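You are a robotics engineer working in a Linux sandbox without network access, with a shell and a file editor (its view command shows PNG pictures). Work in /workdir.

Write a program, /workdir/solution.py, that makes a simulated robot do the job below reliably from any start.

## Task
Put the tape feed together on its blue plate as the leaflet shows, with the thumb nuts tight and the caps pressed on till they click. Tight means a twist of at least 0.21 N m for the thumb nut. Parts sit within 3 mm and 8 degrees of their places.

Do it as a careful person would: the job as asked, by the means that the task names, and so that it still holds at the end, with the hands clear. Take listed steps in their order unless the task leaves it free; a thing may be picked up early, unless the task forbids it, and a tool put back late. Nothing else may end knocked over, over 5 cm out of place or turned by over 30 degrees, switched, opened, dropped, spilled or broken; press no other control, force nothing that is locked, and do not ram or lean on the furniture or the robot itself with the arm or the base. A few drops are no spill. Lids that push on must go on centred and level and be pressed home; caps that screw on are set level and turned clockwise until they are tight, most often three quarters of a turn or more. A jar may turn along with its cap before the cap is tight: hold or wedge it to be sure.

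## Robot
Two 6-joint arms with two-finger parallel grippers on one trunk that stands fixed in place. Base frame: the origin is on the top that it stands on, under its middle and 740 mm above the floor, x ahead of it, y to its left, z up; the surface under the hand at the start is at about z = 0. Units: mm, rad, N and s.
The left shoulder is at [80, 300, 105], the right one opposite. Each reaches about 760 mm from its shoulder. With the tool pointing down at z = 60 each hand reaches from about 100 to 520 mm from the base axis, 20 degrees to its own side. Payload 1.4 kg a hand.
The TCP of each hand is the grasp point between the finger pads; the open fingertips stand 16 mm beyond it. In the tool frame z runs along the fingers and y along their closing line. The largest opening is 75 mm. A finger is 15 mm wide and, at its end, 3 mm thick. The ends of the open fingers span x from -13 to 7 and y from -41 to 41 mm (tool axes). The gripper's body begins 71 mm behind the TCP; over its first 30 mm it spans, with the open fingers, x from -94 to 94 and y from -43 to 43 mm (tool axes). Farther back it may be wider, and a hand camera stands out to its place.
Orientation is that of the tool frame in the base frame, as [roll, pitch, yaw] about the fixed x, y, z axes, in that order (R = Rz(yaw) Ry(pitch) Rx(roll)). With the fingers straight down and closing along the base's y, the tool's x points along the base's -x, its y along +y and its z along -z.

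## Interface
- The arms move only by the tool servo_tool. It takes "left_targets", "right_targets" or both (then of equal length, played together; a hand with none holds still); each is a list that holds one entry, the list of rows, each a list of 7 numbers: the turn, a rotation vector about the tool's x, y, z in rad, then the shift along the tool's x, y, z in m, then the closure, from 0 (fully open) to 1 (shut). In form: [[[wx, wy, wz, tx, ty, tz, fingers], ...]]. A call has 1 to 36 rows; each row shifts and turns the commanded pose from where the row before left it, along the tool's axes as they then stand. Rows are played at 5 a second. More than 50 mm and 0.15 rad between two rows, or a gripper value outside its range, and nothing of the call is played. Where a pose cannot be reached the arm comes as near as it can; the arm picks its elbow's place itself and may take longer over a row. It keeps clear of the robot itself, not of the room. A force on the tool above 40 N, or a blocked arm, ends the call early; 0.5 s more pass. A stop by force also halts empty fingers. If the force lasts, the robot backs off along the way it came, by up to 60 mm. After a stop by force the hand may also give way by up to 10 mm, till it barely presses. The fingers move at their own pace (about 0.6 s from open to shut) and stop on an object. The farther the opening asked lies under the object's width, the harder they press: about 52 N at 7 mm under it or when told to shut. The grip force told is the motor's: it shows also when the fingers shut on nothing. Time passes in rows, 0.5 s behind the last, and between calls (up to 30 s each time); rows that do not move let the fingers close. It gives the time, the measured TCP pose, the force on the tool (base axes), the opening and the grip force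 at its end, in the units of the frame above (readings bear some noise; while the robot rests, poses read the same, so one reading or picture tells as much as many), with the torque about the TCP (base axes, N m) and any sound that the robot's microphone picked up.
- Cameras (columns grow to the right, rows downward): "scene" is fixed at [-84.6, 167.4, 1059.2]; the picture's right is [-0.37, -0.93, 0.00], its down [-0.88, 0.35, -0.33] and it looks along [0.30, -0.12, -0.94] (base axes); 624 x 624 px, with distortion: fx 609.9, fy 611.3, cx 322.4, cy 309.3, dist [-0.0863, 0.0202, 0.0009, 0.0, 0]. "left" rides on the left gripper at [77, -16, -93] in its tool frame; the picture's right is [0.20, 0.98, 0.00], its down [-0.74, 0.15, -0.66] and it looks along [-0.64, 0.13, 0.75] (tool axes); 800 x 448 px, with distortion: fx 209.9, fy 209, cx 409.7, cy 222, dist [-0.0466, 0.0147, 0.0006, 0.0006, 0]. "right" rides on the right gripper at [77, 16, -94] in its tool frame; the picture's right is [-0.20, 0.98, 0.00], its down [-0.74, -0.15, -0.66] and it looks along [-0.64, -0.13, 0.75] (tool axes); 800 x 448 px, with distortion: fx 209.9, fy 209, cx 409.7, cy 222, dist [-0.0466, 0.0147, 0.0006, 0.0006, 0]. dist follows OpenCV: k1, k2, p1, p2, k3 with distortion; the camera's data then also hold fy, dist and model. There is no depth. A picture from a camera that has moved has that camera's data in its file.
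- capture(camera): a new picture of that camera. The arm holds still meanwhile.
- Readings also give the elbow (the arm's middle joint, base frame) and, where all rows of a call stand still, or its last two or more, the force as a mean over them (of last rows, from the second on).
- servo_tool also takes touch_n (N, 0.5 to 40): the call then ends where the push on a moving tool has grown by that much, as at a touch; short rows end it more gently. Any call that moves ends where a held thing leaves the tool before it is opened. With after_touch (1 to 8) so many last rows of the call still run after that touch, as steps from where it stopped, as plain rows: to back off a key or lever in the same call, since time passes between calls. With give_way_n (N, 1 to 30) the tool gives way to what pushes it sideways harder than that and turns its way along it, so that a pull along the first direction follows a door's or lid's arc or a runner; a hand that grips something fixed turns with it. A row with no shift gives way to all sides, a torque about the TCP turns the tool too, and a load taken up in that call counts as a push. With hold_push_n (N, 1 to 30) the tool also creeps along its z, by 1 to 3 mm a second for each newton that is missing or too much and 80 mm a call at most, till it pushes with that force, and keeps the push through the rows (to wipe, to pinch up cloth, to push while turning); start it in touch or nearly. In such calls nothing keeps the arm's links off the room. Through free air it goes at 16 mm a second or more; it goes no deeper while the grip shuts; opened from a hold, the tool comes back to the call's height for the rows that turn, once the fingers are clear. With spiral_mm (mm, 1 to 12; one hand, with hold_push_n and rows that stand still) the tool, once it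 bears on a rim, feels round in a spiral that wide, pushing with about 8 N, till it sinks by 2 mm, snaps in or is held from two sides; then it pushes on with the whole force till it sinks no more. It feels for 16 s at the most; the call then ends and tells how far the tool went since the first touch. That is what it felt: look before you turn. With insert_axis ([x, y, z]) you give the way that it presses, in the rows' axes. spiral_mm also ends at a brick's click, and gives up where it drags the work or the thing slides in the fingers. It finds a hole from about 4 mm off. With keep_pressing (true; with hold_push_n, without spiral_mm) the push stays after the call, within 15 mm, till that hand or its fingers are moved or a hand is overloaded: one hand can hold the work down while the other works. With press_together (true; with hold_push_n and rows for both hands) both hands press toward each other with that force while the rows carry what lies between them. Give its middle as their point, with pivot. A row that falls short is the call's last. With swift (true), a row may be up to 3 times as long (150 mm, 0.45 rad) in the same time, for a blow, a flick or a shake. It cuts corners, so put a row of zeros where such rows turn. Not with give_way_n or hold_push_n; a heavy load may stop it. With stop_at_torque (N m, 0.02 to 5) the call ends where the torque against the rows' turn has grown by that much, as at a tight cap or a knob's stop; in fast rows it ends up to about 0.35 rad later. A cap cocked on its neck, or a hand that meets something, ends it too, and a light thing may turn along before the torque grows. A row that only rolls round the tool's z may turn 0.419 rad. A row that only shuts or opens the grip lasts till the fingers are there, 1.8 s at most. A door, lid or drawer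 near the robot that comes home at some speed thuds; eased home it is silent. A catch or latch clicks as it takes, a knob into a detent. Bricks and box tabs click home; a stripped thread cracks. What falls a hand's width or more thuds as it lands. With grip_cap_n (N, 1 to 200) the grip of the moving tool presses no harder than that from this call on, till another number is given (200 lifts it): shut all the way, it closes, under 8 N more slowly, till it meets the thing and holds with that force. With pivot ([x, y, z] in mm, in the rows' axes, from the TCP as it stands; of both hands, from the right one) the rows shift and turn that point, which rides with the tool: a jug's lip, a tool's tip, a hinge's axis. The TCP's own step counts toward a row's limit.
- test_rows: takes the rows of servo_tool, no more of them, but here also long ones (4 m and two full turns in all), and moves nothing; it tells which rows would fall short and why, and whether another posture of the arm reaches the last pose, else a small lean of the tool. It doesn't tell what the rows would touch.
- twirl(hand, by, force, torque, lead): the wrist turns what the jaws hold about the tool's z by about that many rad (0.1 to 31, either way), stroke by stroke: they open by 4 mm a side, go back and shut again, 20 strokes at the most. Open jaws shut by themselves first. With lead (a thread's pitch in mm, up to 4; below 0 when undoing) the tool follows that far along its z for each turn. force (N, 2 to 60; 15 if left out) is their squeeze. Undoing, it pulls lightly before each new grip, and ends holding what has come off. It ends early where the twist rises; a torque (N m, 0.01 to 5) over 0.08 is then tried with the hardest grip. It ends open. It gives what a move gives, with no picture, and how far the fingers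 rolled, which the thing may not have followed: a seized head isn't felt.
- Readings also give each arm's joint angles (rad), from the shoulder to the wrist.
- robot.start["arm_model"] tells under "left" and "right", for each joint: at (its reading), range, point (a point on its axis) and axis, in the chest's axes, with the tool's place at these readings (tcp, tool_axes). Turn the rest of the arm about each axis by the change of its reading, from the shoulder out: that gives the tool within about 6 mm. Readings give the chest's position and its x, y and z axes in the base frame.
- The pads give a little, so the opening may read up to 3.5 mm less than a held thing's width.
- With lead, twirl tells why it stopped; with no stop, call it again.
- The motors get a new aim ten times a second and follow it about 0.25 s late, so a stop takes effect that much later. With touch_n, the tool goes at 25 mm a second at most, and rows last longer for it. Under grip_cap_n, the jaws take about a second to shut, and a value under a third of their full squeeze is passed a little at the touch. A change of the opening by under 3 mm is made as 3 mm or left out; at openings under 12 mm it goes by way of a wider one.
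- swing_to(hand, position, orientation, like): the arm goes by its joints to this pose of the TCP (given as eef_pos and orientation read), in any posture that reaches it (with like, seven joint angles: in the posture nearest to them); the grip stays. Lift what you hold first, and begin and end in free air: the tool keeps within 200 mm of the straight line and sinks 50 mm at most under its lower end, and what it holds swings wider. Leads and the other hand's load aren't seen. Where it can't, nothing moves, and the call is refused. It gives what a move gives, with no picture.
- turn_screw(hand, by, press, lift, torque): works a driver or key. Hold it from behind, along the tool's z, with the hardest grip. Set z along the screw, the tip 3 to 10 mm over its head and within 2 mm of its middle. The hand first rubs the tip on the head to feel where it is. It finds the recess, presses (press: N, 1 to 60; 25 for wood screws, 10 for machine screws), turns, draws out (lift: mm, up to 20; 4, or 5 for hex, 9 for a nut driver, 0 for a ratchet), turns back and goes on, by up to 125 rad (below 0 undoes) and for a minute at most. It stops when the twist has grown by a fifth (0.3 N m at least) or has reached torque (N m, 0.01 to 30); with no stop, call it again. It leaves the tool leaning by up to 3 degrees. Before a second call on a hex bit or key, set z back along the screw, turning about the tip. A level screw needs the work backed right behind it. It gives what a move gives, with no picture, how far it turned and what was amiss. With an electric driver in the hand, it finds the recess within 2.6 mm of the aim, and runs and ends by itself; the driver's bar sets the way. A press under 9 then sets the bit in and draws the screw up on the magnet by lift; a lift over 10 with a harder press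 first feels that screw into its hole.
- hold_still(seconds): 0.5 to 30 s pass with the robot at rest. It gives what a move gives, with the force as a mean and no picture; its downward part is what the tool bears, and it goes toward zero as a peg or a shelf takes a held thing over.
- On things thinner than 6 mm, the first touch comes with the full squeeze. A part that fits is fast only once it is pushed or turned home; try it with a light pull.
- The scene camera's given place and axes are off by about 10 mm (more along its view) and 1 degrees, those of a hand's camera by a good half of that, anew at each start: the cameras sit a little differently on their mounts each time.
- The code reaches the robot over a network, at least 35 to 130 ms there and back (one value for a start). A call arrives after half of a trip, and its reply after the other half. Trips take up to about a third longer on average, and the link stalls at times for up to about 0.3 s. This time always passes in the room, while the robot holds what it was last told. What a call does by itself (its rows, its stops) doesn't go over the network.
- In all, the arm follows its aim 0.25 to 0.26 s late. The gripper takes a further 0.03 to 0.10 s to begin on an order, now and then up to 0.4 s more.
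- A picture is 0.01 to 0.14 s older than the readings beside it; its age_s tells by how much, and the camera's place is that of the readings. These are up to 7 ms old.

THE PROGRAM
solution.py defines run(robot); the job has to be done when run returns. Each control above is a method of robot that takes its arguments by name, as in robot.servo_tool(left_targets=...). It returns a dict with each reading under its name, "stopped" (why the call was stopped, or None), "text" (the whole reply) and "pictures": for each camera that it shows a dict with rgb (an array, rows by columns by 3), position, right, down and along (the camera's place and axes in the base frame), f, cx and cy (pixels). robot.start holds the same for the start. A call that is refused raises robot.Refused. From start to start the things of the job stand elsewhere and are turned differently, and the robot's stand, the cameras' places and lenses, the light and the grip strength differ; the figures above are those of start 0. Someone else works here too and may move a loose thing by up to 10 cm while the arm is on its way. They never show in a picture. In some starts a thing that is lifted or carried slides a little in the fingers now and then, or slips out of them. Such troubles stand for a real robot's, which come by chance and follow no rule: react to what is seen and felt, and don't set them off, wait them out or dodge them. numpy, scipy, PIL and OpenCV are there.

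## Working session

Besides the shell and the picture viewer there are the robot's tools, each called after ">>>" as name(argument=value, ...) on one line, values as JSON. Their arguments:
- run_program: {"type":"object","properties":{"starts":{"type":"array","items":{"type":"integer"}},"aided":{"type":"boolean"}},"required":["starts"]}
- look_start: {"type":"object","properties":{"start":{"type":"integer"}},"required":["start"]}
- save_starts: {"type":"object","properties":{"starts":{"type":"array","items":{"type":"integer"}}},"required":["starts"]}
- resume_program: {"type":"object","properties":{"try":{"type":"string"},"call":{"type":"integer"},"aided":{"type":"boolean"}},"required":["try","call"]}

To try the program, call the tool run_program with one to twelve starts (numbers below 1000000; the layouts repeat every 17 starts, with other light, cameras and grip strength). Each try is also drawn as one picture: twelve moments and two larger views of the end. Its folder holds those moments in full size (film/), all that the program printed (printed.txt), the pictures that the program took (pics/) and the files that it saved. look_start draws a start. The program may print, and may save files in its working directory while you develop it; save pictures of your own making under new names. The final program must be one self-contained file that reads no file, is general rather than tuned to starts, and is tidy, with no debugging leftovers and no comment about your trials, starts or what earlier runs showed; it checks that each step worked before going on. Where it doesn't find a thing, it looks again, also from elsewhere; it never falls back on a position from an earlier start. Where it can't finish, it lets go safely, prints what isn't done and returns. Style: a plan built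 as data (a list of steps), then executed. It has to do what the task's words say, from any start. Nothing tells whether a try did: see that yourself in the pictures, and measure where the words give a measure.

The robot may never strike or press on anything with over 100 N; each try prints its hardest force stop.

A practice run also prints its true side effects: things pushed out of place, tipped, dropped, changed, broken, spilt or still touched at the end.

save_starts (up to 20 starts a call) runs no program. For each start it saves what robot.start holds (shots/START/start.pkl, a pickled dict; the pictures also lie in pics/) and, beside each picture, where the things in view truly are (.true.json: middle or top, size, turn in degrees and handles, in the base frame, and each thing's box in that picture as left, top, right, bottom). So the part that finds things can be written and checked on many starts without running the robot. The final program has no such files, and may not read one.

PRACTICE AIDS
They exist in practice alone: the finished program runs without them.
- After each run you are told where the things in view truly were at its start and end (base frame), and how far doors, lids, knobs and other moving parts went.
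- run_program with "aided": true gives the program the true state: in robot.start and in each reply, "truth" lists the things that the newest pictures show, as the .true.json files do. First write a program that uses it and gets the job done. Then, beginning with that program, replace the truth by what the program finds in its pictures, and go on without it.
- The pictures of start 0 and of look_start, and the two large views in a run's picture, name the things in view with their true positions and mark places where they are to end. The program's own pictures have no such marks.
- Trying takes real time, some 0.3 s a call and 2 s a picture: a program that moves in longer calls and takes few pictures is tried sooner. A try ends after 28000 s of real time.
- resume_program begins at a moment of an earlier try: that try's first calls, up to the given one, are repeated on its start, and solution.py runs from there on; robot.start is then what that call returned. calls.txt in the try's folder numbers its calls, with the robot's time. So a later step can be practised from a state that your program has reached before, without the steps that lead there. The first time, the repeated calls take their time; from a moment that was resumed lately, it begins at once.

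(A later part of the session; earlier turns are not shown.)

```bash
cd /workdir && cat src/c_vision.py
```

```text
# ---------------------------------------------------------------- pictures

CELL = 4


def level_grid(xs, ys):
    """Points on the top between these bounds, in rows along x."""
    x, y = np.meshgrid(np.arange(*xs, CELL), np.arange(*ys, CELL))
    return np.stack([x, y, 0.0 * x], -1)


TOP = level_grid((-40, 760), (-700, 700))


def camera_pose(picture):
    """The camera's pose as the picture tells it."""
    u, _, v = np.linalg.svd(np.array([picture['right'], picture['down'], picture['along']], float).T)
    return Pose(picture['position'], u @ v)


def stiffness(shift, spin):
    """Information matrix of a pose that is known to within these spreads (one, or one per axis)."""
    return np.diag(1 / np.r_[np.broadcast_to(shift, 3), np.broadcast_to(spin, 3)] ** 2)


def carry(lever):
    """Takes a twist about one point to the same motion as a twist about a point that lies a lever away."""
    matrix = np.eye(6)
    matrix[:3, 3:] = np.cross(np.eye(3), lever).T
    return matrix


def sample(image, pixels):
    pixels = pixels.astype(np.float32)
    return cv2.remap(image, pixels[..., 0], pixels[..., 1], cv2.INTER_LINEAR, borderMode=cv2.BORDER_REPLICATE)


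class Shot:
    """A picture, where it was taken from, and which colour each pixel shows."""

    def __init__(self, picture, pose):
        self.pose = pose
        self.focal = np.array([picture['f'], picture.get('fy', picture['f'])], float)
        self.centre = np.array([picture['cx'], picture['cy']], float)
        self.distortion = np.r_[np.array(picture.get('dist', []), float), np.zeros(5)][:5]
        rgb = np.asarray(picture['rgb'], np.float32)
        self.size = np.array(rgb.shape[1::-1])
        self.tone = (rgb / 255) ** 1.6
        self.hues = self._classify(np.log(cv2.GaussianBlur(rgb, (0, 0), 0.7) + 3))

    def _classify(self, logs):
        """Colours are judged against the top, which is the greenest thing in view but for vivid ones."""
        pixels = self.project(level_grid((60, 560), (-480, 360))[::2, ::2])
        top = sample(logs, pixels)[self.shows(pixels)]
        if len(top) < 50:
            top = logs[::8, ::8].reshape(-1, 3)
        green = top[:, 1] - (top[:, 0] + top[:, 2]) / 2
        dull = green < max(0.32, np.percentile(green, 5))
        logs = logs - np.median(top[dull & (green > np.percentile(green[dull], 85) - 0.07)], axis=0)
        red, green, blue = cv2.split(logs)
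        traits = red - green, blue - green, np.maximum(np.maximum(red, green), blue)
        best, hues = np.full(red.shape, 16, np.float32), np.full(red.shape, -1, np.int8)
        for index, (means, spreads) in enumerate(HUES.values()):
            gap = sum(((trait - mean) / spread) ** 2 for trait, mean, spread in zip(traits, means, spreads))
            hues[gap < best] = index
            best = np.minimum(best, gap)
        return hues

    def mask(self, hues):
        return np.isin(self.hues, [list(HUES).index(hue) for hue in hues.split()]).astype(np.float32)

    def from_above(self, hues, points):
        """How much of these colours the picture shows at each of a grid of points."""
        pixels = self.project(points)
        return sample(self.mask(hues), pixels) * self.shows(pixels)

    def clear_of(self, bodies):
        """Which pixels show none of these bodies."""
        pixels = np.mgrid[1:self.size[0]:3, 1:self.size[1]:3].T
        ground, clear = self.on_level(pixels, 0), np.ones(pixels.shape[:2], np.uint8)
        for body in bodies:
            clear[body.cuts(self.pose.p, ground, 3).reshape(clear.shape)] = 0
        return cv2.resize(clear, self.size, interpolation=cv2.INTER_NEAREST)

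    def blobs(self, hues, clear):
        """The convex outlines of the patches of these colours, and of the pieces that they fall into at their necks."""
        mask, found = self.mask(hues).astype(np.uint8), []
        for neck in (2, 4, 8, 14):
            disc = cv2.getStructuringElement(cv2.MORPH_ELLIPSE if neck > 2 else cv2.MORPH_RECT, (neck, neck))
            rims = cv2.findContours(cv2.morphologyEx(mask, cv2.MORPH_OPEN, disc), cv2.RETR_EXTERNAL, cv2.CHAIN_APPROX_SIMPLE)[0]
            mask = cv2.drawContours(mask, rims, -1, 1, cv2.FILLED) * clear
            hulls = (cv2.convexHull(rim).astype(np.float32) - 0.5 for rim in rims)
            found += [hull for hull in hulls if cv2.contourArea(hull) > 20 and all(overlap(hull, other) < 0.6 for other in found)]
        return found

    def hull(self, body):
        return cv2.convexHull(self.project(body.points).astype(np.float32))

    def project(self, points):
        local = (points - self.pose.p) @ self.pose.R
        x, y = (np.clip(local[..., i] / np.maximum(local[..., 2], 1e-3), -4, 4) for i in (0, 1))
        k1, k2, p1, p2, k3 = self.distortion
        r2 = x * x + y * y
        gain = 1 + r2 * (k1 + r2 * (k2 + r2 * k3))
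        bent = np.stack([x * gain + 2 * p1 * x * y + p2 * (r2 + 2 * x * x),
                         y * gain + p1 * (r2 + 2 * y * y) + 2 * p2 * x * y], -1)
        return np.where(local[..., 2:] > 1, bent * self.focal + self.centre, -1e4)

    def on_level(self, pixels, z):
        """Where the lines of sight of these pixels meet the level z; not a number where they never do."""
        matrix = np.array([[self.focal[0], 0, self.centre[0]], [0, self.focal[1], self.centre[1]], [0, 0, 1]])
        flat = cv2.undistortPointsIter(np.asarray(pixels, float).reshape(-1, 1, 2), matrix, self.distortion,
                                       None, None, (cv2.TERM_CRITERIA_COUNT, 30, 0))[:, 0]
        rays = np.c_[flat, np.ones(len(flat))] @ self.pose.R.T
        return self.pose.p + rays * ((z - self.pose.p[2]) / np.where(rays[:, 2] < -0.05, rays[:, 2], np.nan))[:, None]

    def grain(self, point):
        """How many mm a pixel spans at that point."""
        return float(np.linalg.norm(point - self.pose.p) / self.focal[0])

    def shows(self, pixels, margin=3):
        return ((pixels > margin) & (pixels < self.size - 1 - margin)).all(-1)


class Outline:
    """Points on those edges of a body that a shot should show, each with the direction across its edge.

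    On the silhouette that direction points outward.
    """

    def __init__(self, shot, body, screens):
        shape, eye = body.shape, body.pose.inverse(shot.pose.p)
        pixel = np.linalg.norm(eye) / shot.focal[0]
        points, tangents = shape.edges(eye, 1.6 * pixel)
        world = body.pose(points)
        pixels = shot.project(world)
        keep = shot.shows(pixels, 4) & ~shape.cuts(eye, points, -0.25)
        self.expected = int(keep.sum())
        for screen in screens:
            keep &= ~screen.cuts(shot.pose.p, world + 4 * unit(shot.pose.p - world), pixel)
        self.points, self.pixels, world = points[keep], pixels[keep], world[keep]
        across = unit(np.cross(tangents[keep], self.points - eye)) * pixel
        hits = [shape.cuts(eye, eye + 3 * (self.points + by * across - eye), 0) for by in (0.2, -0.2, 2.5, -2.5)]
        self.rim = hits[0] != hits[1]
        across[hits[0] & self.rim] *= -1
        along = shot.project(world + 0.1 * tangents[keep] @ body.pose.R.T) - self.pixels
        self.weights = np.minimum(np.linalg.norm(along, axis=1) * 10 * pixel, 1) * (self.rim | (hits[2] & hits[3]))
        self.normals = unit(along[:, ::-1] * (-1, 1))
        outward = shot.project(body.pose(self.points + across)) - self.pixels
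        self.normals[(outward * self.normals).sum(1) < 0] *= -1

    def profiles(self, image, steps):
        lines = self.pixels[:, None] + self.normals[:, None] * steps[:, None]
        sideways = (self.normals[:, ::-1] * (-0.8, 0.8))[:, None]
        return (sample(image, lines - sideways) + sample(image, lines) + sample(image, lines + sideways)) / 3

    def colour_steps(self, mask, reach):
        """How far out from each silhouette point the body's colour ends, and how clearly."""
        steps = np.arange(-reach - 3.0, reach + 3.5)
        sums = np.cumsum(np.pad(self.profiles(mask, steps), ((0, 0), (1, 0))), axis=1)
        drops = (sums[:, 3:-4] - sums[:, :-7] - sums[:, 7:] + sums[:, 4:-3]) / 3
        best = (drops - 0.3 * np.abs(steps[3:-3]) / reach).argmax(1)
        return steps[3:-3][best], self.rim * (drops[np.arange(len(best)), best] > 0.5)

    def sharp_steps(self, tone, reach):
        """How far across from each point the picture has an edge, to a fraction of a pixel, and how clearly."""
        steps = np.arange(-reach - 1.75, reach + 2, 0.5)
        lines = self.profiles(tone, steps)
        slopes = np.linalg.norm(lines[:, 3:] - lines[:, :-3], axis=2)
        middles, rows = steps[:-3] + 0.75, np.arange(len(lines))
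        peaks = (slopes[:, 2:-2] >= slopes[:, 1:-3]) & (slopes[:, 2:-2] >= slopes[:, 3:-1])
        score = peaks * slopes[:, 2:-2] * np.exp(-(middles[2:-2] / reach) ** 2 * 1.5)
        best = score.argmax(1) + 2
        before, peak, after = (slopes[rows, best + i] for i in (-2, 0, 2))
        offsets = middles[best] + np.clip(0.5 * (after - before) / np.maximum(2 * peak - before - after, 1e-6), -0.6, 0.6)
        contrast = peak / (np.linalg.norm(lines[rows, best + 1] + lines[rows, best + 2], axis=1) / 2 + 0.06)
        return offsets, peaks.any(1) * np.clip((contrast - 0.06) / 0.12, 0, 1)


@dataclass
class Fit:
    """A pose that was fitted to a picture, and how well the picture bears it out."""
    pose: Pose
    information: np.ndarray
    support: float = 0.0
    colour: float = 0.0
    share: float = 0.0
    detail: float = 0.0


def fit_body(shot, body, prior, screens=(), coarse=(5,), fine=(2.5, 1.5, 1.5), start=None, select=None):
    """Moves a body till its edges lie on those in the picture: by its colour first, then finely.

    coarse and fine tell how many pixels to search in each round. The prior holds the body to where it was given,
    and select may rule out points of its shape.
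    """
    pose, mask = start or body.pose, shot.mask(body.shape.hues)
    if body.shape.round:
        spin = np.r_[0, 0, 0, body.pose.R[:, 2]]
        prior = prior + 1e8 * np.outer(spin, spin)
    for stage, reach in enumerate((*coarse, *fine)):
        outline = Outline(shot, Body(body.shape, pose), screens)
        if len(outline.points) < 8:
            return Fit(body.pose, np.zeros((6, 6)))
        wanted = outline.weights * (select(outline.points) if select else 1)
        sides = outline.profiles(mask, np.array([-3.0, -2, 2, 3]))
        coloured = sides[:, :2].max(1) > sides[:, 2:].min(1) + 0.3
        if stage < len(coarse):
            offsets, trust = outline.colour_steps(mask, reach)
        else:
            offsets, trust = outline.sharp_steps(shot.tone, reach)
            trust = trust * np.where(outline.rim & ~coloured, 0.15, 1)
        targets, swell = outline.pixels + outline.normals * offsets[:, None], 0.0
        for _ in range(4):
            world = pose(outline.points)
            pixels = shot.project(world)
            misses = ((targets - pixels) * outline.normals).sum(1) - swell * outline.rim
            rates = ((shot.project(world[:, None] + 0.01 * np.eye(3)) - pixels[:, None]) * outline.normals[:, None]).sum(2) * 100
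            rates = np.c_[rates, np.cross(world - pose.p, rates), outline.rim]
            weights = wanted * trust / ((reach / 4) ** 2 + misses ** 2) / 3
            seen = rates.T @ (rates * weights[:, None])
            firmness = 1 / 0.12 ** 2 + 2 * seen[6, 6]
            seen[6, 6] += firmness
            pull = rates.T @ (weights * misses) + np.r_[prior @ pose.twist_to(body.pose), -swell * firmness]
            step = np.linalg.solve(seen + np.pad(prior, (0, 1)), pull)
            pose, swell = pose.nudged(step[:6]), swell + step[6]
    borne = (np.abs(misses) < max(0.75, 0.75 / shot.grain(pose.p))) & (trust > 0.02)
    return Fit(pose, seen[:6, :6] - np.outer(seen[:6, 6], seen[6, :6]) / seen[6, 6],
               support=float(wanted @ borne / max(wanted.sum(), 1e-6)),
               colour=float(wanted @ (outline.rim & coloured) / max(wanted @ outline.rim, 1e-6)),
               share=len(outline.points) / max(outline.expected, 1),
               detail=float(wanted @ (borne & ~outline.rim) / max(wanted.sum(), 1e-6)))


def best_fit(shot, body, prior, screens=(), reach=8, start=None):
    """The better of two fits: one that goes by the body's colour first, and one by edges alone."""
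    coarse = [by for by in (reach, reach / 2, reach / 5) if by > 4]
    fits = (fit_body(shot, body, prior, screens, coarse, start=start),
            fit_body(shot, body, prior, screens, (), (5, 3, 2, 1.5, 1.5), start))
    return max(fits, key=lambda fit: fit.support + 0.4 * fit.colour)


def camera_doubt(shot, body, shift, spin):
    """The prior for a body whose pose is known, in a picture whose camera is known only to within these spreads."""
    lever = carry(shot.pose.p - body.pose.p)
    return lever.T @ stiffness(shift, spin) @ lever


def find_plate(shots):
    """How clearly (up to 1) these views show a blue patch of the plate's size, and its pose up to half a turn."""
    blue = sum(shot.from_above('blue', TOP + DECK * UP) - shot.from_above('top white cream', TOP + DECK * UP) for shot in shots)
    around, found = level_grid((-184, 185), (-184, 185)), []
    for yaw in np.arange(-np.pi / 2, np.pi / 2, 0.04):
        beyond = (np.abs(around @ turn(UP * yaw))[..., :2] - (75, 130)).max(-1)
        deck, border = beyond < 0, (beyond > 8) & (beyond < 28)
        match = cv2.filter2D(blue.clip(-1, 1), -1, deck / deck.sum() - border / border.sum(), borderType=cv2.BORDER_CONSTANT) / 2
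        found.append((match.max(), Pose.upright(TOP.reshape(-1, 3)[match.argmax()], yaw)))
    return max(found, key=lambda entry: entry[0])


def rough_fit(shot, plate, screens, shift, spin):
    """Fits the plate to a picture whose camera may be far off, by about these spreads."""
    prior, patch = camera_doubt(shot, plate, shift, spin), find_plate([shot])[1]
    fits = [best_fit(shot, plate, prior, screens, 40, start) for start in (plate.pose, Pose(patch.p, plate.pose.R))]
    fits = [best_fit(shot, plate, prior, screens, 12, start) for start in (*(fit.pose for fit in fits), Pose(patch.p, plate.pose.R))]
    return max(fits, key=lambda fit: fit.support)


def find_leaflet(views):
    """The leaflet's pose, or None, from shots and their screens that are given in the plate's frame."""
    behind = level_grid((80, 330), (-420, 420))
    bare, paper = (sum(shot.from_above(hues, behind) for shot, _ in views) for hues in ('top', SHEET.hues))
    margin = cv2.morphologyEx((paper > 2 * bare + 2).astype(np.uint8), cv2.MORPH_OPEN, np.ones((30, 2), np.uint8))
    if not margin.any():
        return None
    x, y, _ = behind[margin > 0].T
    y = y[x < x.min() + 30]
    pose, prior = Pose((x.min() - 12, (y.min() + y.max()) / 2, 0)), stiffness([6, 10, 0.05], [3e-4, 3e-4, 0.03])
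    for shot, screens in views:
        fit = fit_body(shot, Body(SHEET, pose), prior, screens, (16, 8, 4), select=lambda points: points[:, 2] < 150)
        if fit.support > 0.6:
            pose, prior = fit.pose, prior + fit.information / 100
    return pose


def overlap(one, other):
    """How much of the area of two convex outlines they share."""
    areas = cv2.contourArea(one), cv2.contourArea(other)
    shared = min(cv2.intersectConvexConvex(one, other)[0], *areas)
    return shared / max(sum(areas) - shared, 1e-6)


def centroid(hull):
    moments = cv2.moments(hull)
    return np.array([moments['m10'], moments['m01']]) / moments['m00']


@dataclass(eq=False)
class Part(Body):
    """A loose part, how well a picture bore it out, how many mm a pixel spanned, and how much of it is inner detail."""
    score: float = 0.0
    grain: float = np.inf
    detail: float = 0.0


def is_over(plate, point, margin=0.0):
    return bool(plate.gap(point[None] * (1, 1, 0), -1) <= margin)


def match_part(shot, guess, screens, reach=5):
    """The part fitted to the picture near where it is guessed to be. One that leans has more play, and so counts for less."""
    height, tilt, worth = (5, 0.2, 0.88) if guess.pose.leans else (1.5, 0.004, 1)
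    fit = best_fit(shot, guess, stiffness([15, 15, height], [tilt, tilt, 0.2]), screens, reach)
    outline = Outline(shot, Body(guess.shape, fit.pose), screens) if fit.share > 0.4 else None
    if outline is None or not outline.rim.any():
        return Part(guess.shape, guess.pose)
    on_plate = any(screen.shape is PLATE and is_over(screen, guess.middle) for screen in screens)
    alone = on_plate or outline.profiles(shot.mask('top blue'), np.array([3.0]))[outline.rim].mean()
    score = worth * fit.support * fit.colour * min(1, alone / 0.6) * min(1, fit.share / 0.85)
    return Part(guess.shape, fit.pose, score, shot.grain(fit.pose.p), fit.detail)


def likely_poses(shot, kind, blob, middle, level, may_lean):
    """The poses in which a part with about that middle, resting on that level, best fills a patch of the picture."""
    def try_out(turns):
        guesses = [Body(kind, Pose((*middle[:2], level - min(0, *kind.points @ R[2])), R)) for R in turns]
        for guess in guesses:
            guess.pose.p += middle - shot.on_level(centroid(shot.hull(guess)), middle[2])[0]
        return guesses, np.array([overlap(blob, shot.hull(guess)) for guess in guesses])

    turns = [turn(UP * yaw) for yaw in ([0] if kind.round else np.arange(0, kind.period, np.pi / 12))]
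    guesses, likeness = try_out(turns)
    likeness *= likeness >= np.maximum(np.roll(likeness, 1), np.roll(likeness, -1))
    yield from (guesses[i] for i in np.argsort(-likeness)[:4 if kind.upright else 1] if likeness[i] > 0.4)
    if may_lean and likeness.max() > 0.2:
        guesses, likeness = try_out(leaning(bearing, tilt) @ R for R in turns for tilt in (0.3, 0.65, 1.0)
                                    for bearing in np.arange(8) * np.pi / 4)
        yield from (guesses[i] for i in np.argsort(-likeness)[:5] if likeness[i] > 0.55)


def resting_levels(shot, kind, pixel, assembly):
    """The heights on which a part that shows at this pixel may rest: that of the top or the plate, and of parts on it."""
    def foot(level):
        return shot.on_level(pixel, level + kind.height / 2) - UP * kind.height / 2

    tops = [(body.pose.p[2] + solid.z1, body.pose.inverse, solid) for body in assembly[1:] for solid in body.shape.solids]
    return {DECK * is_over(assembly[0], foot(DECK)[0])} | {2 * round(level / 2) for level, back, solid in tops
                                                           if solid.distance(back(foot(level)))[0] < kind.bounds[1][1]}


def guess_parts(shot, kind, has_fallen, blobs, assembly, screens, grain):
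    """Where patches of its colour and size hint at a part of this kind."""
    for blob in blobs:
        for level in resting_levels(shot, kind, centroid(blob), assembly if has_fallen else assembly[:1]):
            middle = shot.on_level(centroid(blob), level + kind.height / 2)
            if shot.grain(middle) < grain and not any(screen.cuts(shot.pose.p, middle, 0)[0] for screen in screens):
                yield from likely_poses(shot, kind, blob, middle[0], level, has_fallen)


def credit(shot, part, assembly):
    """A match counts for less where it cuts into the assembly, and for nothing where it only shows one of its parts."""
    alike = [body for body in assembly if set(body.shape.hues.split()) & set(part.shape.hues.split())]
    if any(overlap(shot.hull(part), shot.hull(body)) > 0.6 for body in alike):
        return 0.0
    return 1.0 if clearance(part.points, assembly) > -4 else 0.6


def find_parts(shot, kinds, fallen, assembly, screens, grain, expected):
    """The loose parts that a picture shows, as far off as a pixel spans less than the grain.

    Kinds that may have fallen are also looked for tipped over, leaning on things and on top of the assembly.
    """
    tipped = [kind.on_its_side for kind in kinds if kind in fallen] + [UPTURNED_NUT] * (NUT in kinds and NUT in fallen)
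    covers = [screen for screen in screens if screen.shape is not PLATE]
    clear = shot.clear_of(covers)
    matches = [match_part(shot, part, screens, 20) for part in expected]
    matches += [match_part(shot, guess, screens, 8 if guess.pose.leans else 5) for kind in kinds + tipped
                for guess in guess_parts(shot, kind, kind in fallen, shot.blobs(kind.hues, clear), assembly, covers, grain)]
    matches = [replace(part, score=part.score * credit(shot, part, assembly)) for part in matches if part.score > 0.4]
    found = []
    for part in sorted(matches, key=lambda part: -part.score * (1 + part.detail / 2)):
        if part.score > 0.4 and all(flat_gap(part.middle, other.middle) > 17 and overlap(shot.hull(part), shot.hull(other)) < 0.45
                                    for other in found):
            found.append(part)
    return found
```

```bash
cd /workdir && cat src/d_model.py src/e_hand.py
```

```text
# ---------------------------------------------------------------- where the hands truly are

SIDES = ('left', 'right')
JOINTS = [0, 1, 3, 4, 5, 6]


def read_pose(reply, side):
    roll, pitch, yaw = reply[side + '_orientation']
    return Pose(reply[side + '_eef_pos'], turn([0, 0, yaw]) @ turn([0, pitch, 0]) @ turn([roll, 0, 0]))


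class Chain:
    """The joints of an arm, as its readings have them."""

    def __init__(self, start, side):
        model, chest = start['arm_model'][side], np.array(start['chest position'], float)
        axes = np.array(start['chest axes'], float)
        self.home, self.limits = np.array(model['at'])[JOINTS], np.array(model['range'])[JOINTS]
        self.points = np.array(model['point'])[JOINTS] @ axes + chest
        self.axes = unit(np.array(model['axis'])[JOINTS] @ axes)
        u, _, v = np.linalg.svd((np.array(model['tool_axes']) @ axes).T)
        self.tool = Pose(np.array(model['tcp']) @ axes + chest, u @ v)

    def forward(self, angles):
        """The tool's pose, and the twist that each joint gives it."""
        R, shift, axes, points = np.eye(3), np.zeros(3), [], []
        for axis, point, angle in zip(self.axes, self.points, angles - self.home):
            axes.append(R @ axis)
            points.append(R @ point + shift)
            R = R @ turn(axis * angle)
            shift = points[-1] - R @ point
        pose, axes = Pose(shift, R) @ self.tool, np.array(axes)
        return pose, np.vstack([np.cross(axes, pose.p - np.array(points)).T, axes.T])

    def bearing(self, point):
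        return float(np.arctan2(*(point - self.points[0])[1::-1]))

    def solve(self, pose, angles=None):
        """Joint angles for a pose, or None."""
        if angles is None:
            angles, bearing = self.home.copy(), self.bearing(pose.p)
            angles[0] = bearing * self.axes[0, 2]
            angles[5] = wrap(pose.yaw - bearing) * np.sign(self.axes[5, 2])
        scale = np.array([1, 1, 1, 200, 200, 200.0])
        for _ in range(25):
            at, twists = self.forward(angles)
            miss, twists = at.twist_to(pose) * scale, twists * scale[:, None]
            if miss @ miss < 1e-3:
                return angles
            step = np.linalg.solve(twists.T @ twists + 10 * np.eye(6), twists.T @ miss)
            angles = angles + step / max(1, np.abs(step).max() / 0.5)
        return None

    def slack(self, angles):
        """How far the nearest joint is from its end, or the elbow from being stretched."""
        ends = np.minimum(angles - self.limits[:, 0], self.limits[:, 1] - angles)
        return float(min(ends.min(), angles[2] - 0.45))


class Calibration:
    """The errors of both arms' joints and camera mounts, and the plate's pose, fitted to all views so far.

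    Per arm the unknowns are six joint offsets, the sag of four joints and the twist of the camera's mount.
    Then come the height and lean of the robot's stand, and the plate's shift and turn.
    """
    ARM = np.r_[0.015, 0.015, 0.02, 0.05, 0.05, 0.05, [0.012] * 4, [5.0] * 3, [0.008] * 3]
    SPREADS = np.r_[ARM, ARM, 3, 0.02, 0.02, 40, 40, 0.08]
    PLAY = stiffness(0.45, 0.0028)

    def __init__(self, start, plate):
        self.chains = {side: Chain(start, side) for side in SIDES}
        self.mounts = {side: read_pose(start, side).inverse @ camera_pose(start['pictures'][side]) for side in SIDES}
        self.first_plate, self.values, self.views = plate, np.zeros(len(self.SPREADS)), []

    def _own(self, side):
        return SIDES.index(side) * len(self.ARM) + np.arange(len(self.ARM))

    @property
    def plate(self):
        x, y, yaw = self.values[-3:]
        return self.first_plate.nudged(np.array([x, y, 0, 0, 0, yaw]))

    @property
    def stand(self):
        """The robot as it truly stands on the top."""
        return Pose().nudged(np.r_[0, 0, self.values[-6:-3], 0])

    def mount(self, side):
        """The camera in the tool frame."""
        return self.mounts[side].nudged(self.values[self._own(side)[10:]])

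    def errors(self, side, angles):
        """True less read joint angles."""
        own, twists = self.values[self._own(side)], self.chains[side].forward(angles)[1]
        return own[:6] - np.r_[0, own[6:10] * twists[2, 1:5] / 300, 0]

    def forward(self, side, angles):
        """The true pose of a tool at these joint readings."""
        return self.stand @ self.chains[side].forward(angles + self.errors(side, angles))[0]

    def tool(self, side, read, angles):
        """The true pose of a tool that is read as given."""
        return self.forward(side, angles) @ self.chains[side].forward(angles)[0].inverse @ read

    def add(self, side, fit, camera, reading=None):
        """Takes in a fit of the plate (with the arm's reading) or of the fingers, made for that camera pose."""
        local = np.kron(np.eye(2), camera.R.T)
        self.views.append((side, camera.inverse @ fit.pose, local @ fit.information @ local.T, reading))
        for _ in range(2):
            total, pull = np.diag(1 / self.SPREADS ** 2), -self.values / self.SPREADS ** 2
            for view in self.views:
                miss, rates, weight = self._compare(*view)
                weight = weight / (1 + miss @ weight @ miss / 25)
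                total += rates.T @ weight @ rates
                pull += rates.T @ weight @ miss
            self.values = self.values + np.linalg.solve(total, pull)

    def _compare(self, side, seen, information, reading):
        """The twist from the expected to the seen camera pose, its rates with the unknowns, and its weight."""
        own, rates = self._own(side), np.zeros((6, len(self.values)))
        tool, target = (self.tool(side, *reading), self.plate) if reading else (Pose(), Pose())
        camera = tool @ self.mount(side)
        rates[:, own[10:]] = np.kron(np.eye(2), tool.R)
        axes, to_target = np.kron(np.eye(2), camera.R), carry(target.p - camera.p)
        weight = to_target.T @ axes @ information @ axes.T @ to_target
        play = stiffness(0.1, 0.001)
        if reading:
            twists = self.chains[side].forward(reading[1])[1]
            rates[:, own[:6]] = carry(camera.p - tool.p) @ twists
            rates[:, own[6:10]] = -rates[:, own[1:5]] * twists[2, 1:5] / 300
            rates[:, -6:-3] = carry(camera.p)[:, 2:5]
            rates[:, -3:] = -carry(camera.p - target.p)[:, [0, 1, 5]]
            play = self.PLAY
        weight = weight - weight @ np.linalg.solve(weight + play, weight)
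        return camera.twist_to(target @ seen.inverse), rates, weight


# ---------------------------------------------------------------- moving a hand

DOWN = np.diag([-1.0, 1.0, -1.0])
SHOULDER = Shape([block(-35, 56, -33, 33, 68, 125), block(-35, 42, -22, 22, 125, 220)])


class Mishap(Exception):
    """Something did not work out as it should."""


class Slip(Mishap):
    """A part has fallen out of the fingers."""


def spaced(stops, step=0.09):
    """The joint readings on the way from the first stop through all the others, in short steps."""
    return np.vstack([np.linspace(a, b, int(np.abs(b - a).max() / step) + 2)[1:] for a, b in zip(stops, stops[1:])])


class Hand:
    """One arm with its gripper and camera. It is given true poses, and commands those that the motors read."""

    def __init__(self, robot, side, calibration):
        self.robot, self.side, self.calibration = robot, side, calibration
        self.chain = calibration.chains[side]
        self.base = self.chain.points[0] * (1, 1, 0)
        self.outward = np.sign(self.base[1])
        self.reply = robot.start
        self.command = self.read
        self.asked = WIDEST
        self.load = None
        self.heard = ''

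    def reading(self, name):
        return self.reply[f'{self.side}_{name}']

    @property
    def read(self):
        return read_pose(self.reply, self.side)

    @property
    def angles(self):
        return np.array(self.reading('joint angles'))[JOINTS]

    @property
    def pose(self):
        return self.calibration.tool(self.side, self.read, self.angles)

    @property
    def push(self):
        """The force with which the tool bears down."""
        return self.reading('force')[2]

    def hanging(self, bearing, radius, height, roll=0.0, lean=0.0):
        """A pose of the tool, told from the arm's base."""
        return Pose(self.base + radius * heading(bearing) + height * UP,
                    leaning(bearing, lean) @ turn(UP * (bearing + roll)) @ DOWN)

    def solve(self, pose, near=None, slack=0.03):
        """The joint readings at which the tool truly has this pose, or None."""
        true = self.chain.solve(self.calibration.stand.inverse @ pose, near)
        if true is None:
            return None
        read = true - self.calibration.errors(self.side, true)
        return read if self.slack(read) > slack else None

    def slack(self, read):
        """How far the joints are from their ends at these readings, both as read and truly."""
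        return min(self.chain.slack(read), self.chain.slack(read + self.calibration.errors(self.side, read)) + 0.02)

    def as_read(self, pose):
        """How a true pose would be read."""
        angles = self.solve(pose, slack=-1)
        if angles is None:
            raise Mishap('a pose is out of reach')
        return self.chain.forward(angles)[0]

    def shoulder(self, angles):
        return Body(SHOULDER, Pose.upright(self.base, angles[0] * self.chain.axes[0, 2]))

    def hull(self, opening):
        return gripper_points(round(opening), self.outward)

    def points(self):
        """Points on the gripper and on what it holds, in the tool frame."""
        return np.vstack([self.hull(self.reading('opening')), self.load.points if self.load else self.hull(self.asked)])

    def play(self, poses, speed=200.0, rest=0, **options):
        """Takes the commanded pose through these poses. Tells whether nothing cut the move short."""
        rows, closure = [], 1 - self.asked / WIDEST
        longest = np.array([speed / 5, 0.3 if options.get('swift') else 0.145])
        for goal in poses:
            count = int((np.linalg.norm(self.command.twist_to(goal).reshape(2, 3), axis=1) / longest).max()) + 1
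            for left in range(count, 0, -1):
                shift, spin = self.command.twist_to(goal).reshape(2, 3) @ self.command.R / left
                shift, spin = shift.round(1), spin.round(4)
                rows.append([*spin, *(shift / 1000), closure])
                self.command = self.command @ Pose(shift, turn(spin))
        rows = np.array(rows + [[0, 0, 0, 0, 0, 0, closure]] * rest).tolist()
        return all(self.call(**{self.side + '_targets': [rows[first:first + 36]]}, **options)
                   for first in range(0, len(rows), 36))

    def call(self, **arguments):
        self.reply = self.robot.servo_tool(**arguments)
        text = self.reply['text']
        self.heard += ''.join(line for line in text.splitlines() if line.startswith('heard'))
        cut = bool(self.reply['stopped']) or 'now the measured' in text or 'out of reach' in text
        if cut:
            self.command = self.read
        if self.load and ('left the tool' in text or self.reading('opening') < 10):
            name, self.load = self.load.shape.name, None
            raise Slip(f'the {name} slipped out of the fingers')
        return not cut

    def trim(self):
        """In free air: the command is known only by adding up rows, so it is drawn toward the pose that is read."""
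        self.command = self.command.nudged(self.command.twist_to(self.read) / 2)

    def step_to(self, pose, **options):
        """Moves the command by as much as the tool lacks to this pose, so that the arm's lag is made up for."""
        return self.play([self.command.nudged(self.as_read(self.pose).twist_to(self.as_read(pose)))], **options)

    def settle(self, pose, within=1.0, tries=4):
        """Steps toward a pose in free air till the tool is that near it."""
        for _ in range(tries):
            miss = self.pose.twist_to(pose)
            if np.linalg.norm(miss[:3]) < within and np.linalg.norm(miss[3:]) < 0.015 * within:
                return
            if not self.step_to(pose, speed=60) or np.linalg.norm(self.reading('force')) > 20:
                raise Mishap('the hand met something')

    def rise(self, by):
        """Goes straight up by that much, or as far as the joints allow."""
        poses = (self.pose.shifted(UP * up) for up in np.arange(by, 2, -4))
        pose = next((pose for pose in poses if self.solve(pose, slack=0.015) is not None), None)
        if pose:
            self.step_to(pose, speed=100)

    def grip(self, opening):
        self.asked = float(np.clip(opening, 0, WIDEST))
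        self.play([], rest=1)
        return self.reading('opening')

    def lifted(self, pose, height):
        """Joint readings for a pose taken up to that height, leaning outward and rolled as far as the wrist needs it."""
        bearing, spot = self.chain.bearing(pose.p), np.r_[pose.p[:2], max(pose.p[2], height)]
        options = (self.solve(Pose(spot, leaning(bearing, lean) @ turn(UP * roll) @ pose.R), slack=0.06)
                   for roll in (0, 0.2, -0.2) for lean in np.arange(0, 0.7, 0.08))
        return next((angles for angles in options if angles is not None), None)

    def routes(self, goal):
        """Ways to a pose, from the lowest up, as the joint readings at their stops."""
        end = self.solve(goal, slack=0.01)
        if end is None:
            raise Mishap('a pose is out of reach')
        for radius, height in itertools.product((None, 280), (0, 80, 115, 145, 180)):
            stops = [self.lifted(pose, height) for pose in (self.pose, goal) if pose.p[2] < height or radius]
            if radius:
                stops[1:1] = [self.lifted(self.hanging(self.chain.bearing(pose.p), radius, 130), height)
                              for pose in (self.pose, goal)]
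            if all(stop is not None for stop in stops):
                yield np.array([self.angles, *stops, end])

    def bend(self, stops, lack):
        """Pushes the stops of a way about, and keeps each change that leaves it lacking less room."""
        dice, way = np.random.default_rng(0), np.vstack([stops[0], spaced(stops)])
        stops = way[np.linspace(0, len(way) - 1, 7).round().astype(int)]
        least = lack(stops)
        for _ in range(600):
            if least < 8:
                break
            trial, first = stops.copy(), dice.integers(1, 6)
            trial[first:min(first + dice.integers(1, 4), 6)] += dice.normal(0, 0.15, 6) * (dice.random(6) < 0.5)
            if min(map(self.slack, trial[1:-1])) > 0.03 and (lacking := lack(trial)) < least:
                stops, least = trial, lacking
        return stops

    def keeps_clear(self, goal, then):
        """Whether the robot tells that it can go to a pose and on to a second one without meeting itself."""
        route = spaced(next(self.routes(goal)))[::-3][::-1]
        poses = [self.command, *(self.chain.forward(angles)[0] for angles in route), self.as_read(then)]
        steps = [a.inverse @ b for a, b in zip(poses, poses[1:])]
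        rows = np.array([[*turn_vector(step.R), *(step.p / 1000), 1 - self.asked / WIDEST] for step in steps])
        return 'fall short' not in self.robot.test_rows(**{self.side + '_targets': [rows.tolist()]})['text']

    def travel(self, goal, obstacles):
        """Goes to a pose through free air, by the first way that leaves room enough round each obstacle."""
        points, ways = self.points(), []

        def gaps(pose):
            return [body.gap(pose(points), -1) for body in obstacles]

        def rooms(stops):
            return np.array([gaps(self.calibration.forward(self.side, angles)) for angles in spaced(stops, 0.04)])

        def lack(stops):
            return (np.maximum(needed - rooms(stops), 0) ** 2).sum()

        needed = np.minimum(np.minimum(gaps(self.pose), gaps(goal)) - 2, 14)
        for stops in self.routes(goal):
            ways.append((lack(stops), stops))
            if ways[-1][0] == 0:
                break
        stops = min(ways, key=lambda way: way[0])[1]
        if (rooms(stops) < np.minimum(needed - 2, 10)).any():
            stops = self.bend(stops, lack)
        if (rooms(stops) < np.minimum(needed - 2, 4)).any():
            raise Mishap('there is no free way for the hand')
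        self.trim()
        if not self.play([self.chain.forward(angles)[0] for angles in spaced(stops)], rest=1):
            raise Mishap('the hand was stopped on its way')
        self.trim()

    def look(self):
        picture = self.robot.capture(camera=self.side)['pictures'][self.side]
        return Shot(picture, self.pose @ self.calibration.mount(self.side))

    def screens(self):
        """What of the hand's own hides things from its camera."""
        held = [Body(self.load.shape, self.pose @ self.load.pose)] if self.load else []
        return [Body(fingers(self.reading('opening')), self.pose)] + held

    def check_load(self, shot):
        """Finds how the held part sits between the fingers, and tells whether it could be made out.

        A soft part's size tells nothing of its distance.
        """
        kind, tool = self.load.shape, self.pose
        axes = np.kron(np.eye(2), tool.R)
        prior = axes @ stiffness([4, 1, 0.05 if kind.soft else 3], [0.015, 0.04, 0.03]) @ axes.T
        fits = []
        for reach in (6, 20, 45):
            fits.append(best_fit(shot, Body(kind, tool @ self.load.pose), prior, self.screens()[:1], reach))
            if fits[-1].support > 0.75:
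                break
        fit = max(fits, key=lambda fit: fit.support)
        if fit.support > 0.55:
            self.load.pose = tool.inverse @ fit.pose
        return fit.support > 0.55
```

```bash
cd /workdir && cat src/f_bench.py src/g_plan.py
```

```text
# ---------------------------------------------------------------- what is where

# Views of the plate from which an arm is calibrated: swing toward the arm's own side, distance short of the plate's
# middle, height, roll toward that side, and lean.
PLATE_VIEWS = ((0, 70, 135, 0, 0.25), (0, 50, 125, 0.7, 0.2), (0, 150, 130, 0, 0), (0, 50, 125, -0.7, 0.2),
               (0, 190, 200, 0, 0.55), (0.7, 130, 135, -1.3, 0.15), (0.45, 50, 130, -1.5, 0.2), (0, 0, 115, -1.3, 0.2),
               (0, -20, 120, 0, 0.4), (0, 0, 115, 1.3, 0.2), (-0.4, 110, 130, 1.1, 0.15))
# Views from which a hand looks for a part: bearing and roll toward its own side, and distance from its base.
SEARCH_VIEWS = ((-1.0, 0, 230), (-0.6, 0, 370), (0, 0, 370), (0.5, 0, 330), (0.2, 0, 220), (-0.5, 0, 220),
                (-0.6, 1.8, 210), (0.7, -1.8, 210))
TRUNK = Body(Shape([Drum(53, 0, 58), Drum(39, 58, 110), Drum(25, 110, 400)]), Pose())
PEDESTAL = Shape([Drum(35, 0, 140), Drum(25, 140, 220)])
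LOW_AIR = Body(Shape([block(-300, 900, -900, 900, -20, 40)]), Pose())
SURE = 0.7


class Bench:
    """The two hands and all that is known of the things on the top."""

    def __init__(self, robot, wanted):
        picture = robot.start['pictures']['scene']
        self.robot, self.scene = robot, Shot(picture, camera_pose(picture))
        self.calibration = Calibration(robot.start, find_plate([self.scene])[1])
        self.hands = [Hand(robot, side, self.calibration) for side in SIDES]
        self.fixtures = [TRUNK] + [Body(PEDESTAL, Pose(hand.base)) for hand in self.hands]
        self.wanted, self.mislaid, self.loose, self.seated = wanted, set(), [], []
        self.out, self.spurned = list(self.hands), []
        self.bare = np.zeros(TOP.shape[:2], np.float32)

    def assembly(self):
        """The plate and the parts that are on it."""
        plate = self.calibration.plate
        return [Body(PLATE, plate)] + [Body(part.shape, plate @ part.pose) for part in self.seated]

    def obstacles(self, but=None):
        return self.fixtures + self.assembly() + [part for part in self.loose if part is not but]

    def tick_off(self, kind, place):
        """Notes that a part sits in its place on the plate, and forgets sightings of a kind that is used up."""
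        self.seated.append(Body(kind, place))
        self.wanted.remove(kind)
        self.loose = [part for part in self.loose if (part.shape.upright or part.shape) in self.wanted]

    def park(self, keep=None):
        """Swings the arms out to their sides."""
        for hand in [hand for hand in self.out if hand is not keep]:
            hand.travel(hand.hanging(1.25 * hand.outward, 270, 175, lean=0.3), self.obstacles() + [LOW_AIR])
            self.out.remove(hand)

    def send(self, hand, goal):
        """Takes a hand to a pose, with the other one out of its way."""
        self.park(keep=hand)
        self.out = [hand]
        hand.travel(goal, self.obstacles() + [LOW_AIR])

    def get_ready(self):
        """Calibrates both arms and the scene camera on the plate, and takes stock of the top."""
        self.spot_plate()
        leaflet = find_leaflet([view for hand in self.hands for view in self.calibrate(hand)])
        if leaflet:
            self.fixtures.append(Body(LEAFLET, self.calibration.plate @ leaflet))
        shots, plate = (self.scene, self.look_from_above()), self.assembly()[0]
        seen = max((rough_fit(shot, plate, (), 12, 0.017) for shot in shots), key=lambda fit: fit.support)
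        for shot in shots:
            shot.pose = plate.pose @ seen.pose.inverse @ shot.pose
            self.take_in(shot)

    def look_from_above(self):
        self.park()
        return Shot(self.robot.capture(camera='scene')['pictures']['scene'], self.scene.pose)

    def spot_plate(self):
        """Where the scene camera does not show the whole plate, the hands' cameras help to find it."""
        shots = [self.scene]
        for hand in self.hands:
            if find_plate(shots)[0] < 0.8:
                self.send(hand, hand.hanging(-0.9 * hand.outward, 220, 140, lean=0.2))
                shots.append(hand.look())
        clearness, self.calibration.first_plate = find_plate(shots)
        if clearness < 0.3:
            raise Mishap('the blue plate is not in sight')

    def orient_plate(self, hand, shot):
        """Its posts tell which way round the plate lies."""
        plates = [Body(PLATE, self.calibration.first_plate @ Pose.upright((0, 0, 0), yaw)) for yaw in (0, np.pi)]
        plate = max(plates, key=lambda plate: rough_fit(shot, plate, hand.screens(), 25, 0.06).support)
        self.calibration.first_plate = plate.pose

    def calibrate(self, hand):
        """Looks at the plate from many sides, and yields each shot of it, with its screens, in the plate's frame."""
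        count = 0
        for swing, short, height, roll, lean in PLATE_VIEWS:
            middle = self.calibration.plate.p
            poses = (hand.hanging(hand.chain.bearing(middle) + swing * hand.outward, radius, height, roll * hand.outward, lean)
                     for radius in np.arange(flat_gap(middle, hand.base) - short, 150, -15))
            pose = next((pose for pose in poses if hand.solve(pose, slack=0.08) is not None), None)
            if pose is None or clearance(pose(hand.points()), self.fixtures) < AMPLE:
                continue
            self.send(hand, pose)
            shot = hand.look()
            if count < 4:
                self.fit_fingers(hand, shot, first=count == 0)
            if count == 0 and hand is self.hands[0]:
                self.orient_plate(hand, shot)
            plate = self.fit_plate(hand, shot, rough=count < 3)
            if plate:
                count, shot.pose = count + 1, plate.inverse @ shot.pose
                yield shot, [Body(screen.shape, plate.inverse @ screen.pose) for screen in hand.screens()]
        if count < 4:
            raise Mishap(f'the {hand.side} hand could not make out the plate')

    def fit_fingers(self, hand, shot, first):
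        """Finds how the camera sits on the gripper."""
        shot.pose = self.calibration.mount(hand.side)
        fit = fit_body(shot, Body(fingers(hand.reading('opening')), Pose()), stiffness(5, 0.01), (),
                       (25, 12, 5) if first else (5,),
                       select=lambda p: (p[:, 0] > -47) & (p[:, 2] > -53) & ((p[:, 0] < 6.9) | (np.abs(p[:, 1]) > 39.5)))
        if fit.colour > 0.7:
            self.calibration.add(hand.side, fit, shot.pose)
        shot.pose = hand.pose @ self.calibration.mount(hand.side)

    def fit_plate(self, hand, shot, rough=False):
        """The plate's pose as this view has it, or None. The view adds to the calibration."""
        plate, *parts = self.assembly()
        screens = hand.screens() + parts + self.loose
        if rough:
            fit = rough_fit(shot, plate, screens, 25, 0.06)
        else:
            fit = best_fit(shot, plate, camera_doubt(shot, plate, 2.5, 0.01), screens)
        if fit.support < 0.6:
            return None
        in_view = shot.pose.inverse @ fit.pose
        self.calibration.add(hand.side, fit, shot.pose, (hand.read, hand.angles))
        shot.pose = hand.pose @ self.calibration.mount(hand.side)
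        return shot.pose @ in_view

    def take_in(self, shot, screens=(), grain=3.0, expected=()):
        """Brings the list of loose parts up to date with a picture, and gives those that it shows."""
        screens = [*screens, *self.assembly(), *self.fixtures[3:]]
        found = find_parts(shot, list(dict.fromkeys(self.wanted)), self.mislaid, self.assembly(), screens, grain, expected)
        self.loose = [part for part in self.loose if not self.is_gone(shot, part, screens, grain)]
        for part in found:
            earlier = [other for other in self.loose if flat_gap(other.middle, part.middle) < 17]
            if all(other in expected or part.score / part.grain > 0.9 * other.score / other.grain
                   or match_part(shot, other, screens).score < part.score / 3 for other in earlier):
                part.score = max([part.score] + [(part.score + 2 * other.score) / 3
                                                 for other in earlier if other.shape is part.shape])
                self.loose = [other for other in self.loose if other not in earlier] + [part]
        self.loose = [part for part in self.loose if part not in expected]
        near = np.linalg.norm(TOP - shot.pose.p, axis=2) < 3 * shot.focal[0]
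        self.bare = np.maximum(self.bare, shot.from_above('top', TOP) * near).astype(np.float32)
        return found

    @staticmethod
    def is_gone(shot, part, screens, grain):
        """Whether the picture shows the bare top or plate where the part should be."""
        if shot.grain(part.middle) > grain or any(screen.cuts(shot.pose.p, part.middle[None], 3)[0] for screen in screens):
            return False
        return shot.from_above('top blue', part.points[None]).mean() > 0.95

    def sightings(self, kind, score=SURE):
        """The loose parts of a kind, the upright ones first. Far from the plate they count for less."""
        def worth(part):
            return np.interp(flat_gap(part.middle, self.calibration.plate.p), (480, 520, 580, 590), (1, 0.6, 0.6, 0))

        seen = [part for part in self.loose if kind in (part.shape, part.shape.upright) and part.score * worth(part) > score
                and clearance(part.middle[None], self.fixtures[:3]) > 0]
        return sorted(seen, key=lambda part: (part.shape is not kind, -part.score))

    def survey(self, kind):
        """Looks over the top from above for a part of this kind, which may have tipped over."""
        self.mislaid.add(kind)
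        self.take_in(self.look_from_above())

    def search(self, kind):
        """Looks for a kind of part from above, then with each hand's camera, till one is found."""
        self.survey(kind)
        views = [(hand, hand.hanging(bearing * hand.outward, radius, 140, roll * hand.outward, 0.2))
                 for hand in self.hands[::-1] for bearing, roll, radius in SEARCH_VIEWS]
        for hand, pose in views:
            if self.sightings(kind):
                return
            if hand.solve(pose) is not None and clearance(pose(hand.points()), self.obstacles()) > 10:
                with suppress(Mishap):
                    hand.asked = WIDEST
                    self.send(hand, pose)
                    self.take_in(hand.look(), hand.screens(), 2.2)

    def bareness(self, points):
        """For each point, whether some picture has shown the bare top under it."""
        return sample(self.bare, (points[None, :, :2] - TOP[0, 0, :2]) / CELL)[0]

    def free_spots(self, kind):
        """Places on the bare top with room for a part and the fingers round it."""
        ring = np.vstack([circle(0, 0, 0, r, 6)[0] for r in np.linspace(8, kind.bounds[1][0] + 16, 4)])
        spots = [np.array([x, y, 0.0]) for x in range(140, 500, 25) for y in range(-450, 451, 25)]
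        return [spot for spot in spots if self.bareness(spot + ring).mean() > 0.97
                and clearance(spot + ring + 3 * UP, self.obstacles()) > 8]


# ---------------------------------------------------------------- choosing a grasp

LEANS = (0.0, 0.12, 0.24, 0.36, 0.48, 0.6, 0.7, -0.2, -0.4, -0.57)
# A part on its side is taken with one of these leans and left with the other; from there it drops upright.
RIGHTING = (-0.57, 0.7)
DETOUR = 3.0


@dataclass(eq=False)
class Hold:
    """A hand with a grip on a kind of part, and the tool's pose in that part's frame."""
    hand: Hand
    kind: Kind
    grip: Grip
    tool: Pose

    @property
    def lean(self):
        return np.pi - self.tool.tilt

    @property
    def wide(self):
        """The opening with which the fingers come down round a loose part."""
        return min(self.grip.width + self.grip.spare, WIDEST)

    @property
    def narrow(self):
        """The opening with which they leave a part."""
        return min(self.grip.width + 12, WIDEST)

    @property
    def hover(self):
        """How far above the grip the fingertips are clear of all loose parts."""
        return 54 - self.grip.tips

    @property
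    def shut(self):
        return self.grip.width - (3.5 if self.kind.soft else 9)

    @property
    def raised(self):
        """The pose in which this hold leaves a part that lay on its side to drop upright, or None."""
        if not self.kind.upright or abs(self.tool.R[0, 2] + np.sin(-RIGHTING[0] if self.grip.yaw == 0 else RIGHTING[1])) > 0.01:
            return None
        R = turn([0, RIGHTING[0] - RIGHTING[1], 0])
        return Pose(-UP * (self.kind.points @ R[2]).min(), R)

    def as_held(self):
        """The hold as the part has come to sit in the fingers."""
        return replace(self, tool=self.hand.load.pose.inverse)


def holds(hands, kind, grips):
    """All the ways to hold a part by these grips, with the tool leaning about its closing line."""
    for hand, grip, lean in itertools.product(hands, grips, LEANS):
        R = turn(UP * grip.yaw) @ leaning(0, lean) @ DOWN
        tips = UP * (grip.tips + FINGER_FRONT * abs(np.sin(lean))) - grip.back * heading(grip.yaw)
        yield Hold(hand, kind, grip, Pose(tips - R @ (0.5, 0, FINGER_TIP), R))


@dataclass
class Stance:
    """A part's pose, turned as suits the hand that takes or leaves it there, and how awkward that is."""
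    cost: float = np.inf
    pose: Pose = None


def stance_cost(bench, hold, pose, rise, opening, but=None):
    """How awkward it is to bring the hand straight down by the rise, to the part at this pose.

    What counts is joints near their ends, little room, earlier mishaps there, and a gripper that hangs low over
    places which were never seen to be bare.
    """
    hand, tool = hold.hand, pose @ hold.tool
    top = hand.solve(tool.shifted(UP * rise))
    bottom = None if top is None else hand.solve(tool, top)
    if bottom is None:
        return np.inf
    swept = np.vstack([tool(hand.hull(opening)) + UP * up for up in np.linspace(0, rise, 4)])
    lowest = swept[:, 2].min()
    room = min(clearance(swept, bench.obstacles(but), floor=lowest + 2), hand.shoulder(bottom).gap(swept, 0) + 7)
    if room < 2.5 or lowest < min(pose.p[2], 0) - 1.5:
        return np.inf
    slack = min(hand.slack(top), hand.slack(bottom))
    grudge = sum(cost for other, failed, cost in bench.spurned
                 if other is hand and np.linalg.norm(tool.twist_to(failed) / np.repeat([20, 0.15], 3)) < 1)
    low = swept[(swept[:, 2] < 50) & (np.hypot(*(swept - pose.p)[:, :2].T) > 70)]
    blind = min((1 - bench.bareness(low)).sum() / 2, 3) if len(low) else 0
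    return 15 * max(0.12 - slack, 0) + 0.03 * max(14 - room, 0) ** 2 + grudge + blind


def best_stance(bench, hold, spot, rise, opening, twist=Pose(), but=None, any_way=False):
    """The handiest of the ways that a part at this spot may be taken to face, with the twist on top."""
    ahead, best = hold.hand.chain.bearing(spot.p) - hold.tool.yaw, Stance()
    if hold.kind.round or any_way:
        rolls = np.arange(-7, 8) * 0.27
    else:
        rolls = wrap(spot.yaw + np.arange(0, 2 * np.pi, hold.kind.period) - ahead)
    for roll in sorted(rolls, key=abs):
        cost = 0.5 * abs(roll) + 1.5 * hold.lean + 2 * abs(hold.grip.skew) + 4 * abs(hold.grip.slant)
        if cost > best.cost:
            break
        pose = spot.facing(ahead + roll) @ twist
        best = min(best, Stance(cost + stance_cost(bench, hold, pose, rise, opening, but), pose), key=lambda s: s.cost)
    return best


def at_loose_part(bench, hold, part):
    return best_stance(bench, hold, part.pose, hold.hover, hold.wide, hold.grip.twist, part)


def at_free_spot(bench, hold, spot):
    return best_stance(bench, hold, spot, hold.hover, hold.wide)


def at_post(bench, hold, step, but=None):
    """Where the part is to end. A nut needs room to be turned, too."""
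    stance = best_stance(bench, hold, bench.calibration.plate @ step.place, step.rise, hold.narrow, but=but)
    if step.kind is NUT and stance.pose:
        low, high = stroke_range(bench, hold, stance.pose)
        stance.cost += max(3.6 - (high - low), 0) ** 2 + 15 * max(hold.lean - 0.24, 0)
    return stance


def at_righting(bench, hold):
    """Where a part that lay on its side is stood up."""
    spots = handy_spots(bench, hold.kind, [hold])[:12] if hold.raised else []
    return min((best_stance(bench, hold, Pose(spot), hold.hover, hold.wide, hold.raised, any_way=True) for spot in spots),
               key=lambda stance: stance.cost, default=Stance())


def stroke_range(bench, hold, pose):
    """How far each way the hand can turn round a nut that sits at this pose."""
    points, obstacles, ends = hold.hand.hull(hold.grip.width + 18), bench.obstacles(), []

    def is_free(angle):
        tool = Pose.upright(pose.p, pose.yaw + angle) @ hold.tool
        return (all(hold.hand.solve(tool.shifted(UP * up), slack=0.06) is not None for up in (0, 10))
                and clearance(tool(points), obstacles, floor=pose.p[2] + hold.grip.tips) > 4)

    for way in (-1, 1):
        ends.append(way * 0.2 * sum(1 for _ in itertools.takewhile(is_free, way * 0.2 * np.arange(1, 20))))
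    return ends


def handy_spots(bench, kind, some_holds):
    """The free spots on the top, those first that suit all these holds and lie near the plate."""
    def awkwardness(spot):
        aside = max(abs(spot[1] - bench.calibration.plate.p[1]) - 230, 0)
        return sum(abs(flat_gap(spot, hold.hand.base) - 300) for hold in some_holds) + 4 * aside
    return sorted(bench.free_spots(kind), key=awkwardness)


def plan_spot(bench, first, second):
    """A place on the top where a part can be left from one hold and taken with another."""
    best, kind = Stance(), first.kind
    for count, spot in enumerate(handy_spots(bench, kind, [first, second])[:40]):
        for yaw in [0] if kind.round else np.arange(0, kind.period, np.pi / 6):
            leave, take = (at_free_spot(bench, hold, Pose.upright(spot, yaw)) for hold in (first, second))
            if leave.cost + take.cost < best.cost:
                best = Stance(leave.cost + take.cost, leave.pose)
        if count >= 5 and best.cost < 3:
            break
    return best


@dataclass
class Move:
    """A loose part, how to take it, and where to leave it: on its post, or on the top to be taken anew."""
    cost: float
    part: Part
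    hold: Hold
    source: Pose
    target: Pose
    final: bool


def plan_move(bench, step, parts):
    """The easiest way to bring one of these parts nearer to its post, or None."""
    kind, post = parts[0].shape, bench.calibration.plate(step.place.p)
    nearest = min(parts, key=lambda part: flat_gap(part.middle, post))
    gives = {hold: at_righting(bench, hold) if kind.upright else at_post(bench, hold, step, nearest)
             for hold in holds(bench.hands, kind, kind.grips)}
    takes = [(at_loose_part(bench, hold, part), hold, part) for part in parts for hold in gives]
    moves = [Move(take.cost + gives[hold].cost + 0.3 * (hold.hand not in bench.out) + 2 * (1 - part.score),
                  part, hold, take.pose, gives[hold].pose, not kind.upright) for take, hold, part in takes]
    if min(take.cost for take, _, _ in takes) > DETOUR:
        takes += [(at_loose_part(bench, hold, part), hold, part)
                  for part in parts for hold in holds(bench.hands, kind, kind.makeshifts)]
    take, first, part = min(takes, key=lambda entry: entry[0].cost)
    second = min(gives, key=lambda hold: gives[hold].cost)
    detour = take.cost + gives[second].cost + DETOUR
    if detour + 1 < min(move.cost for move in moves):
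        spot = plan_spot(bench, first, second)
        moves.append(Move(detour + spot.cost, part, first, take.pose, spot.pose, False))
    return min((move for move in moves if move.cost < np.inf), key=lambda move: move.cost, default=None)


def allowed_move(bench, step, parts):
    """The easiest move with which the arm keeps clear of the robot itself, or None."""
    for _ in range(20):
        move = plan_move(bench, step, parts)
        if move is None:
            break
        hand, tool = move.hold.hand, move.source @ move.hold.tool
        bench.park(keep=hand)
        hand.asked = move.hold.wide
        if hand.keeps_clear(tool.shifted(UP * move.hold.hover), tool):
            return move
        bench.spurned.append((hand, tool, np.inf))
    return None
```

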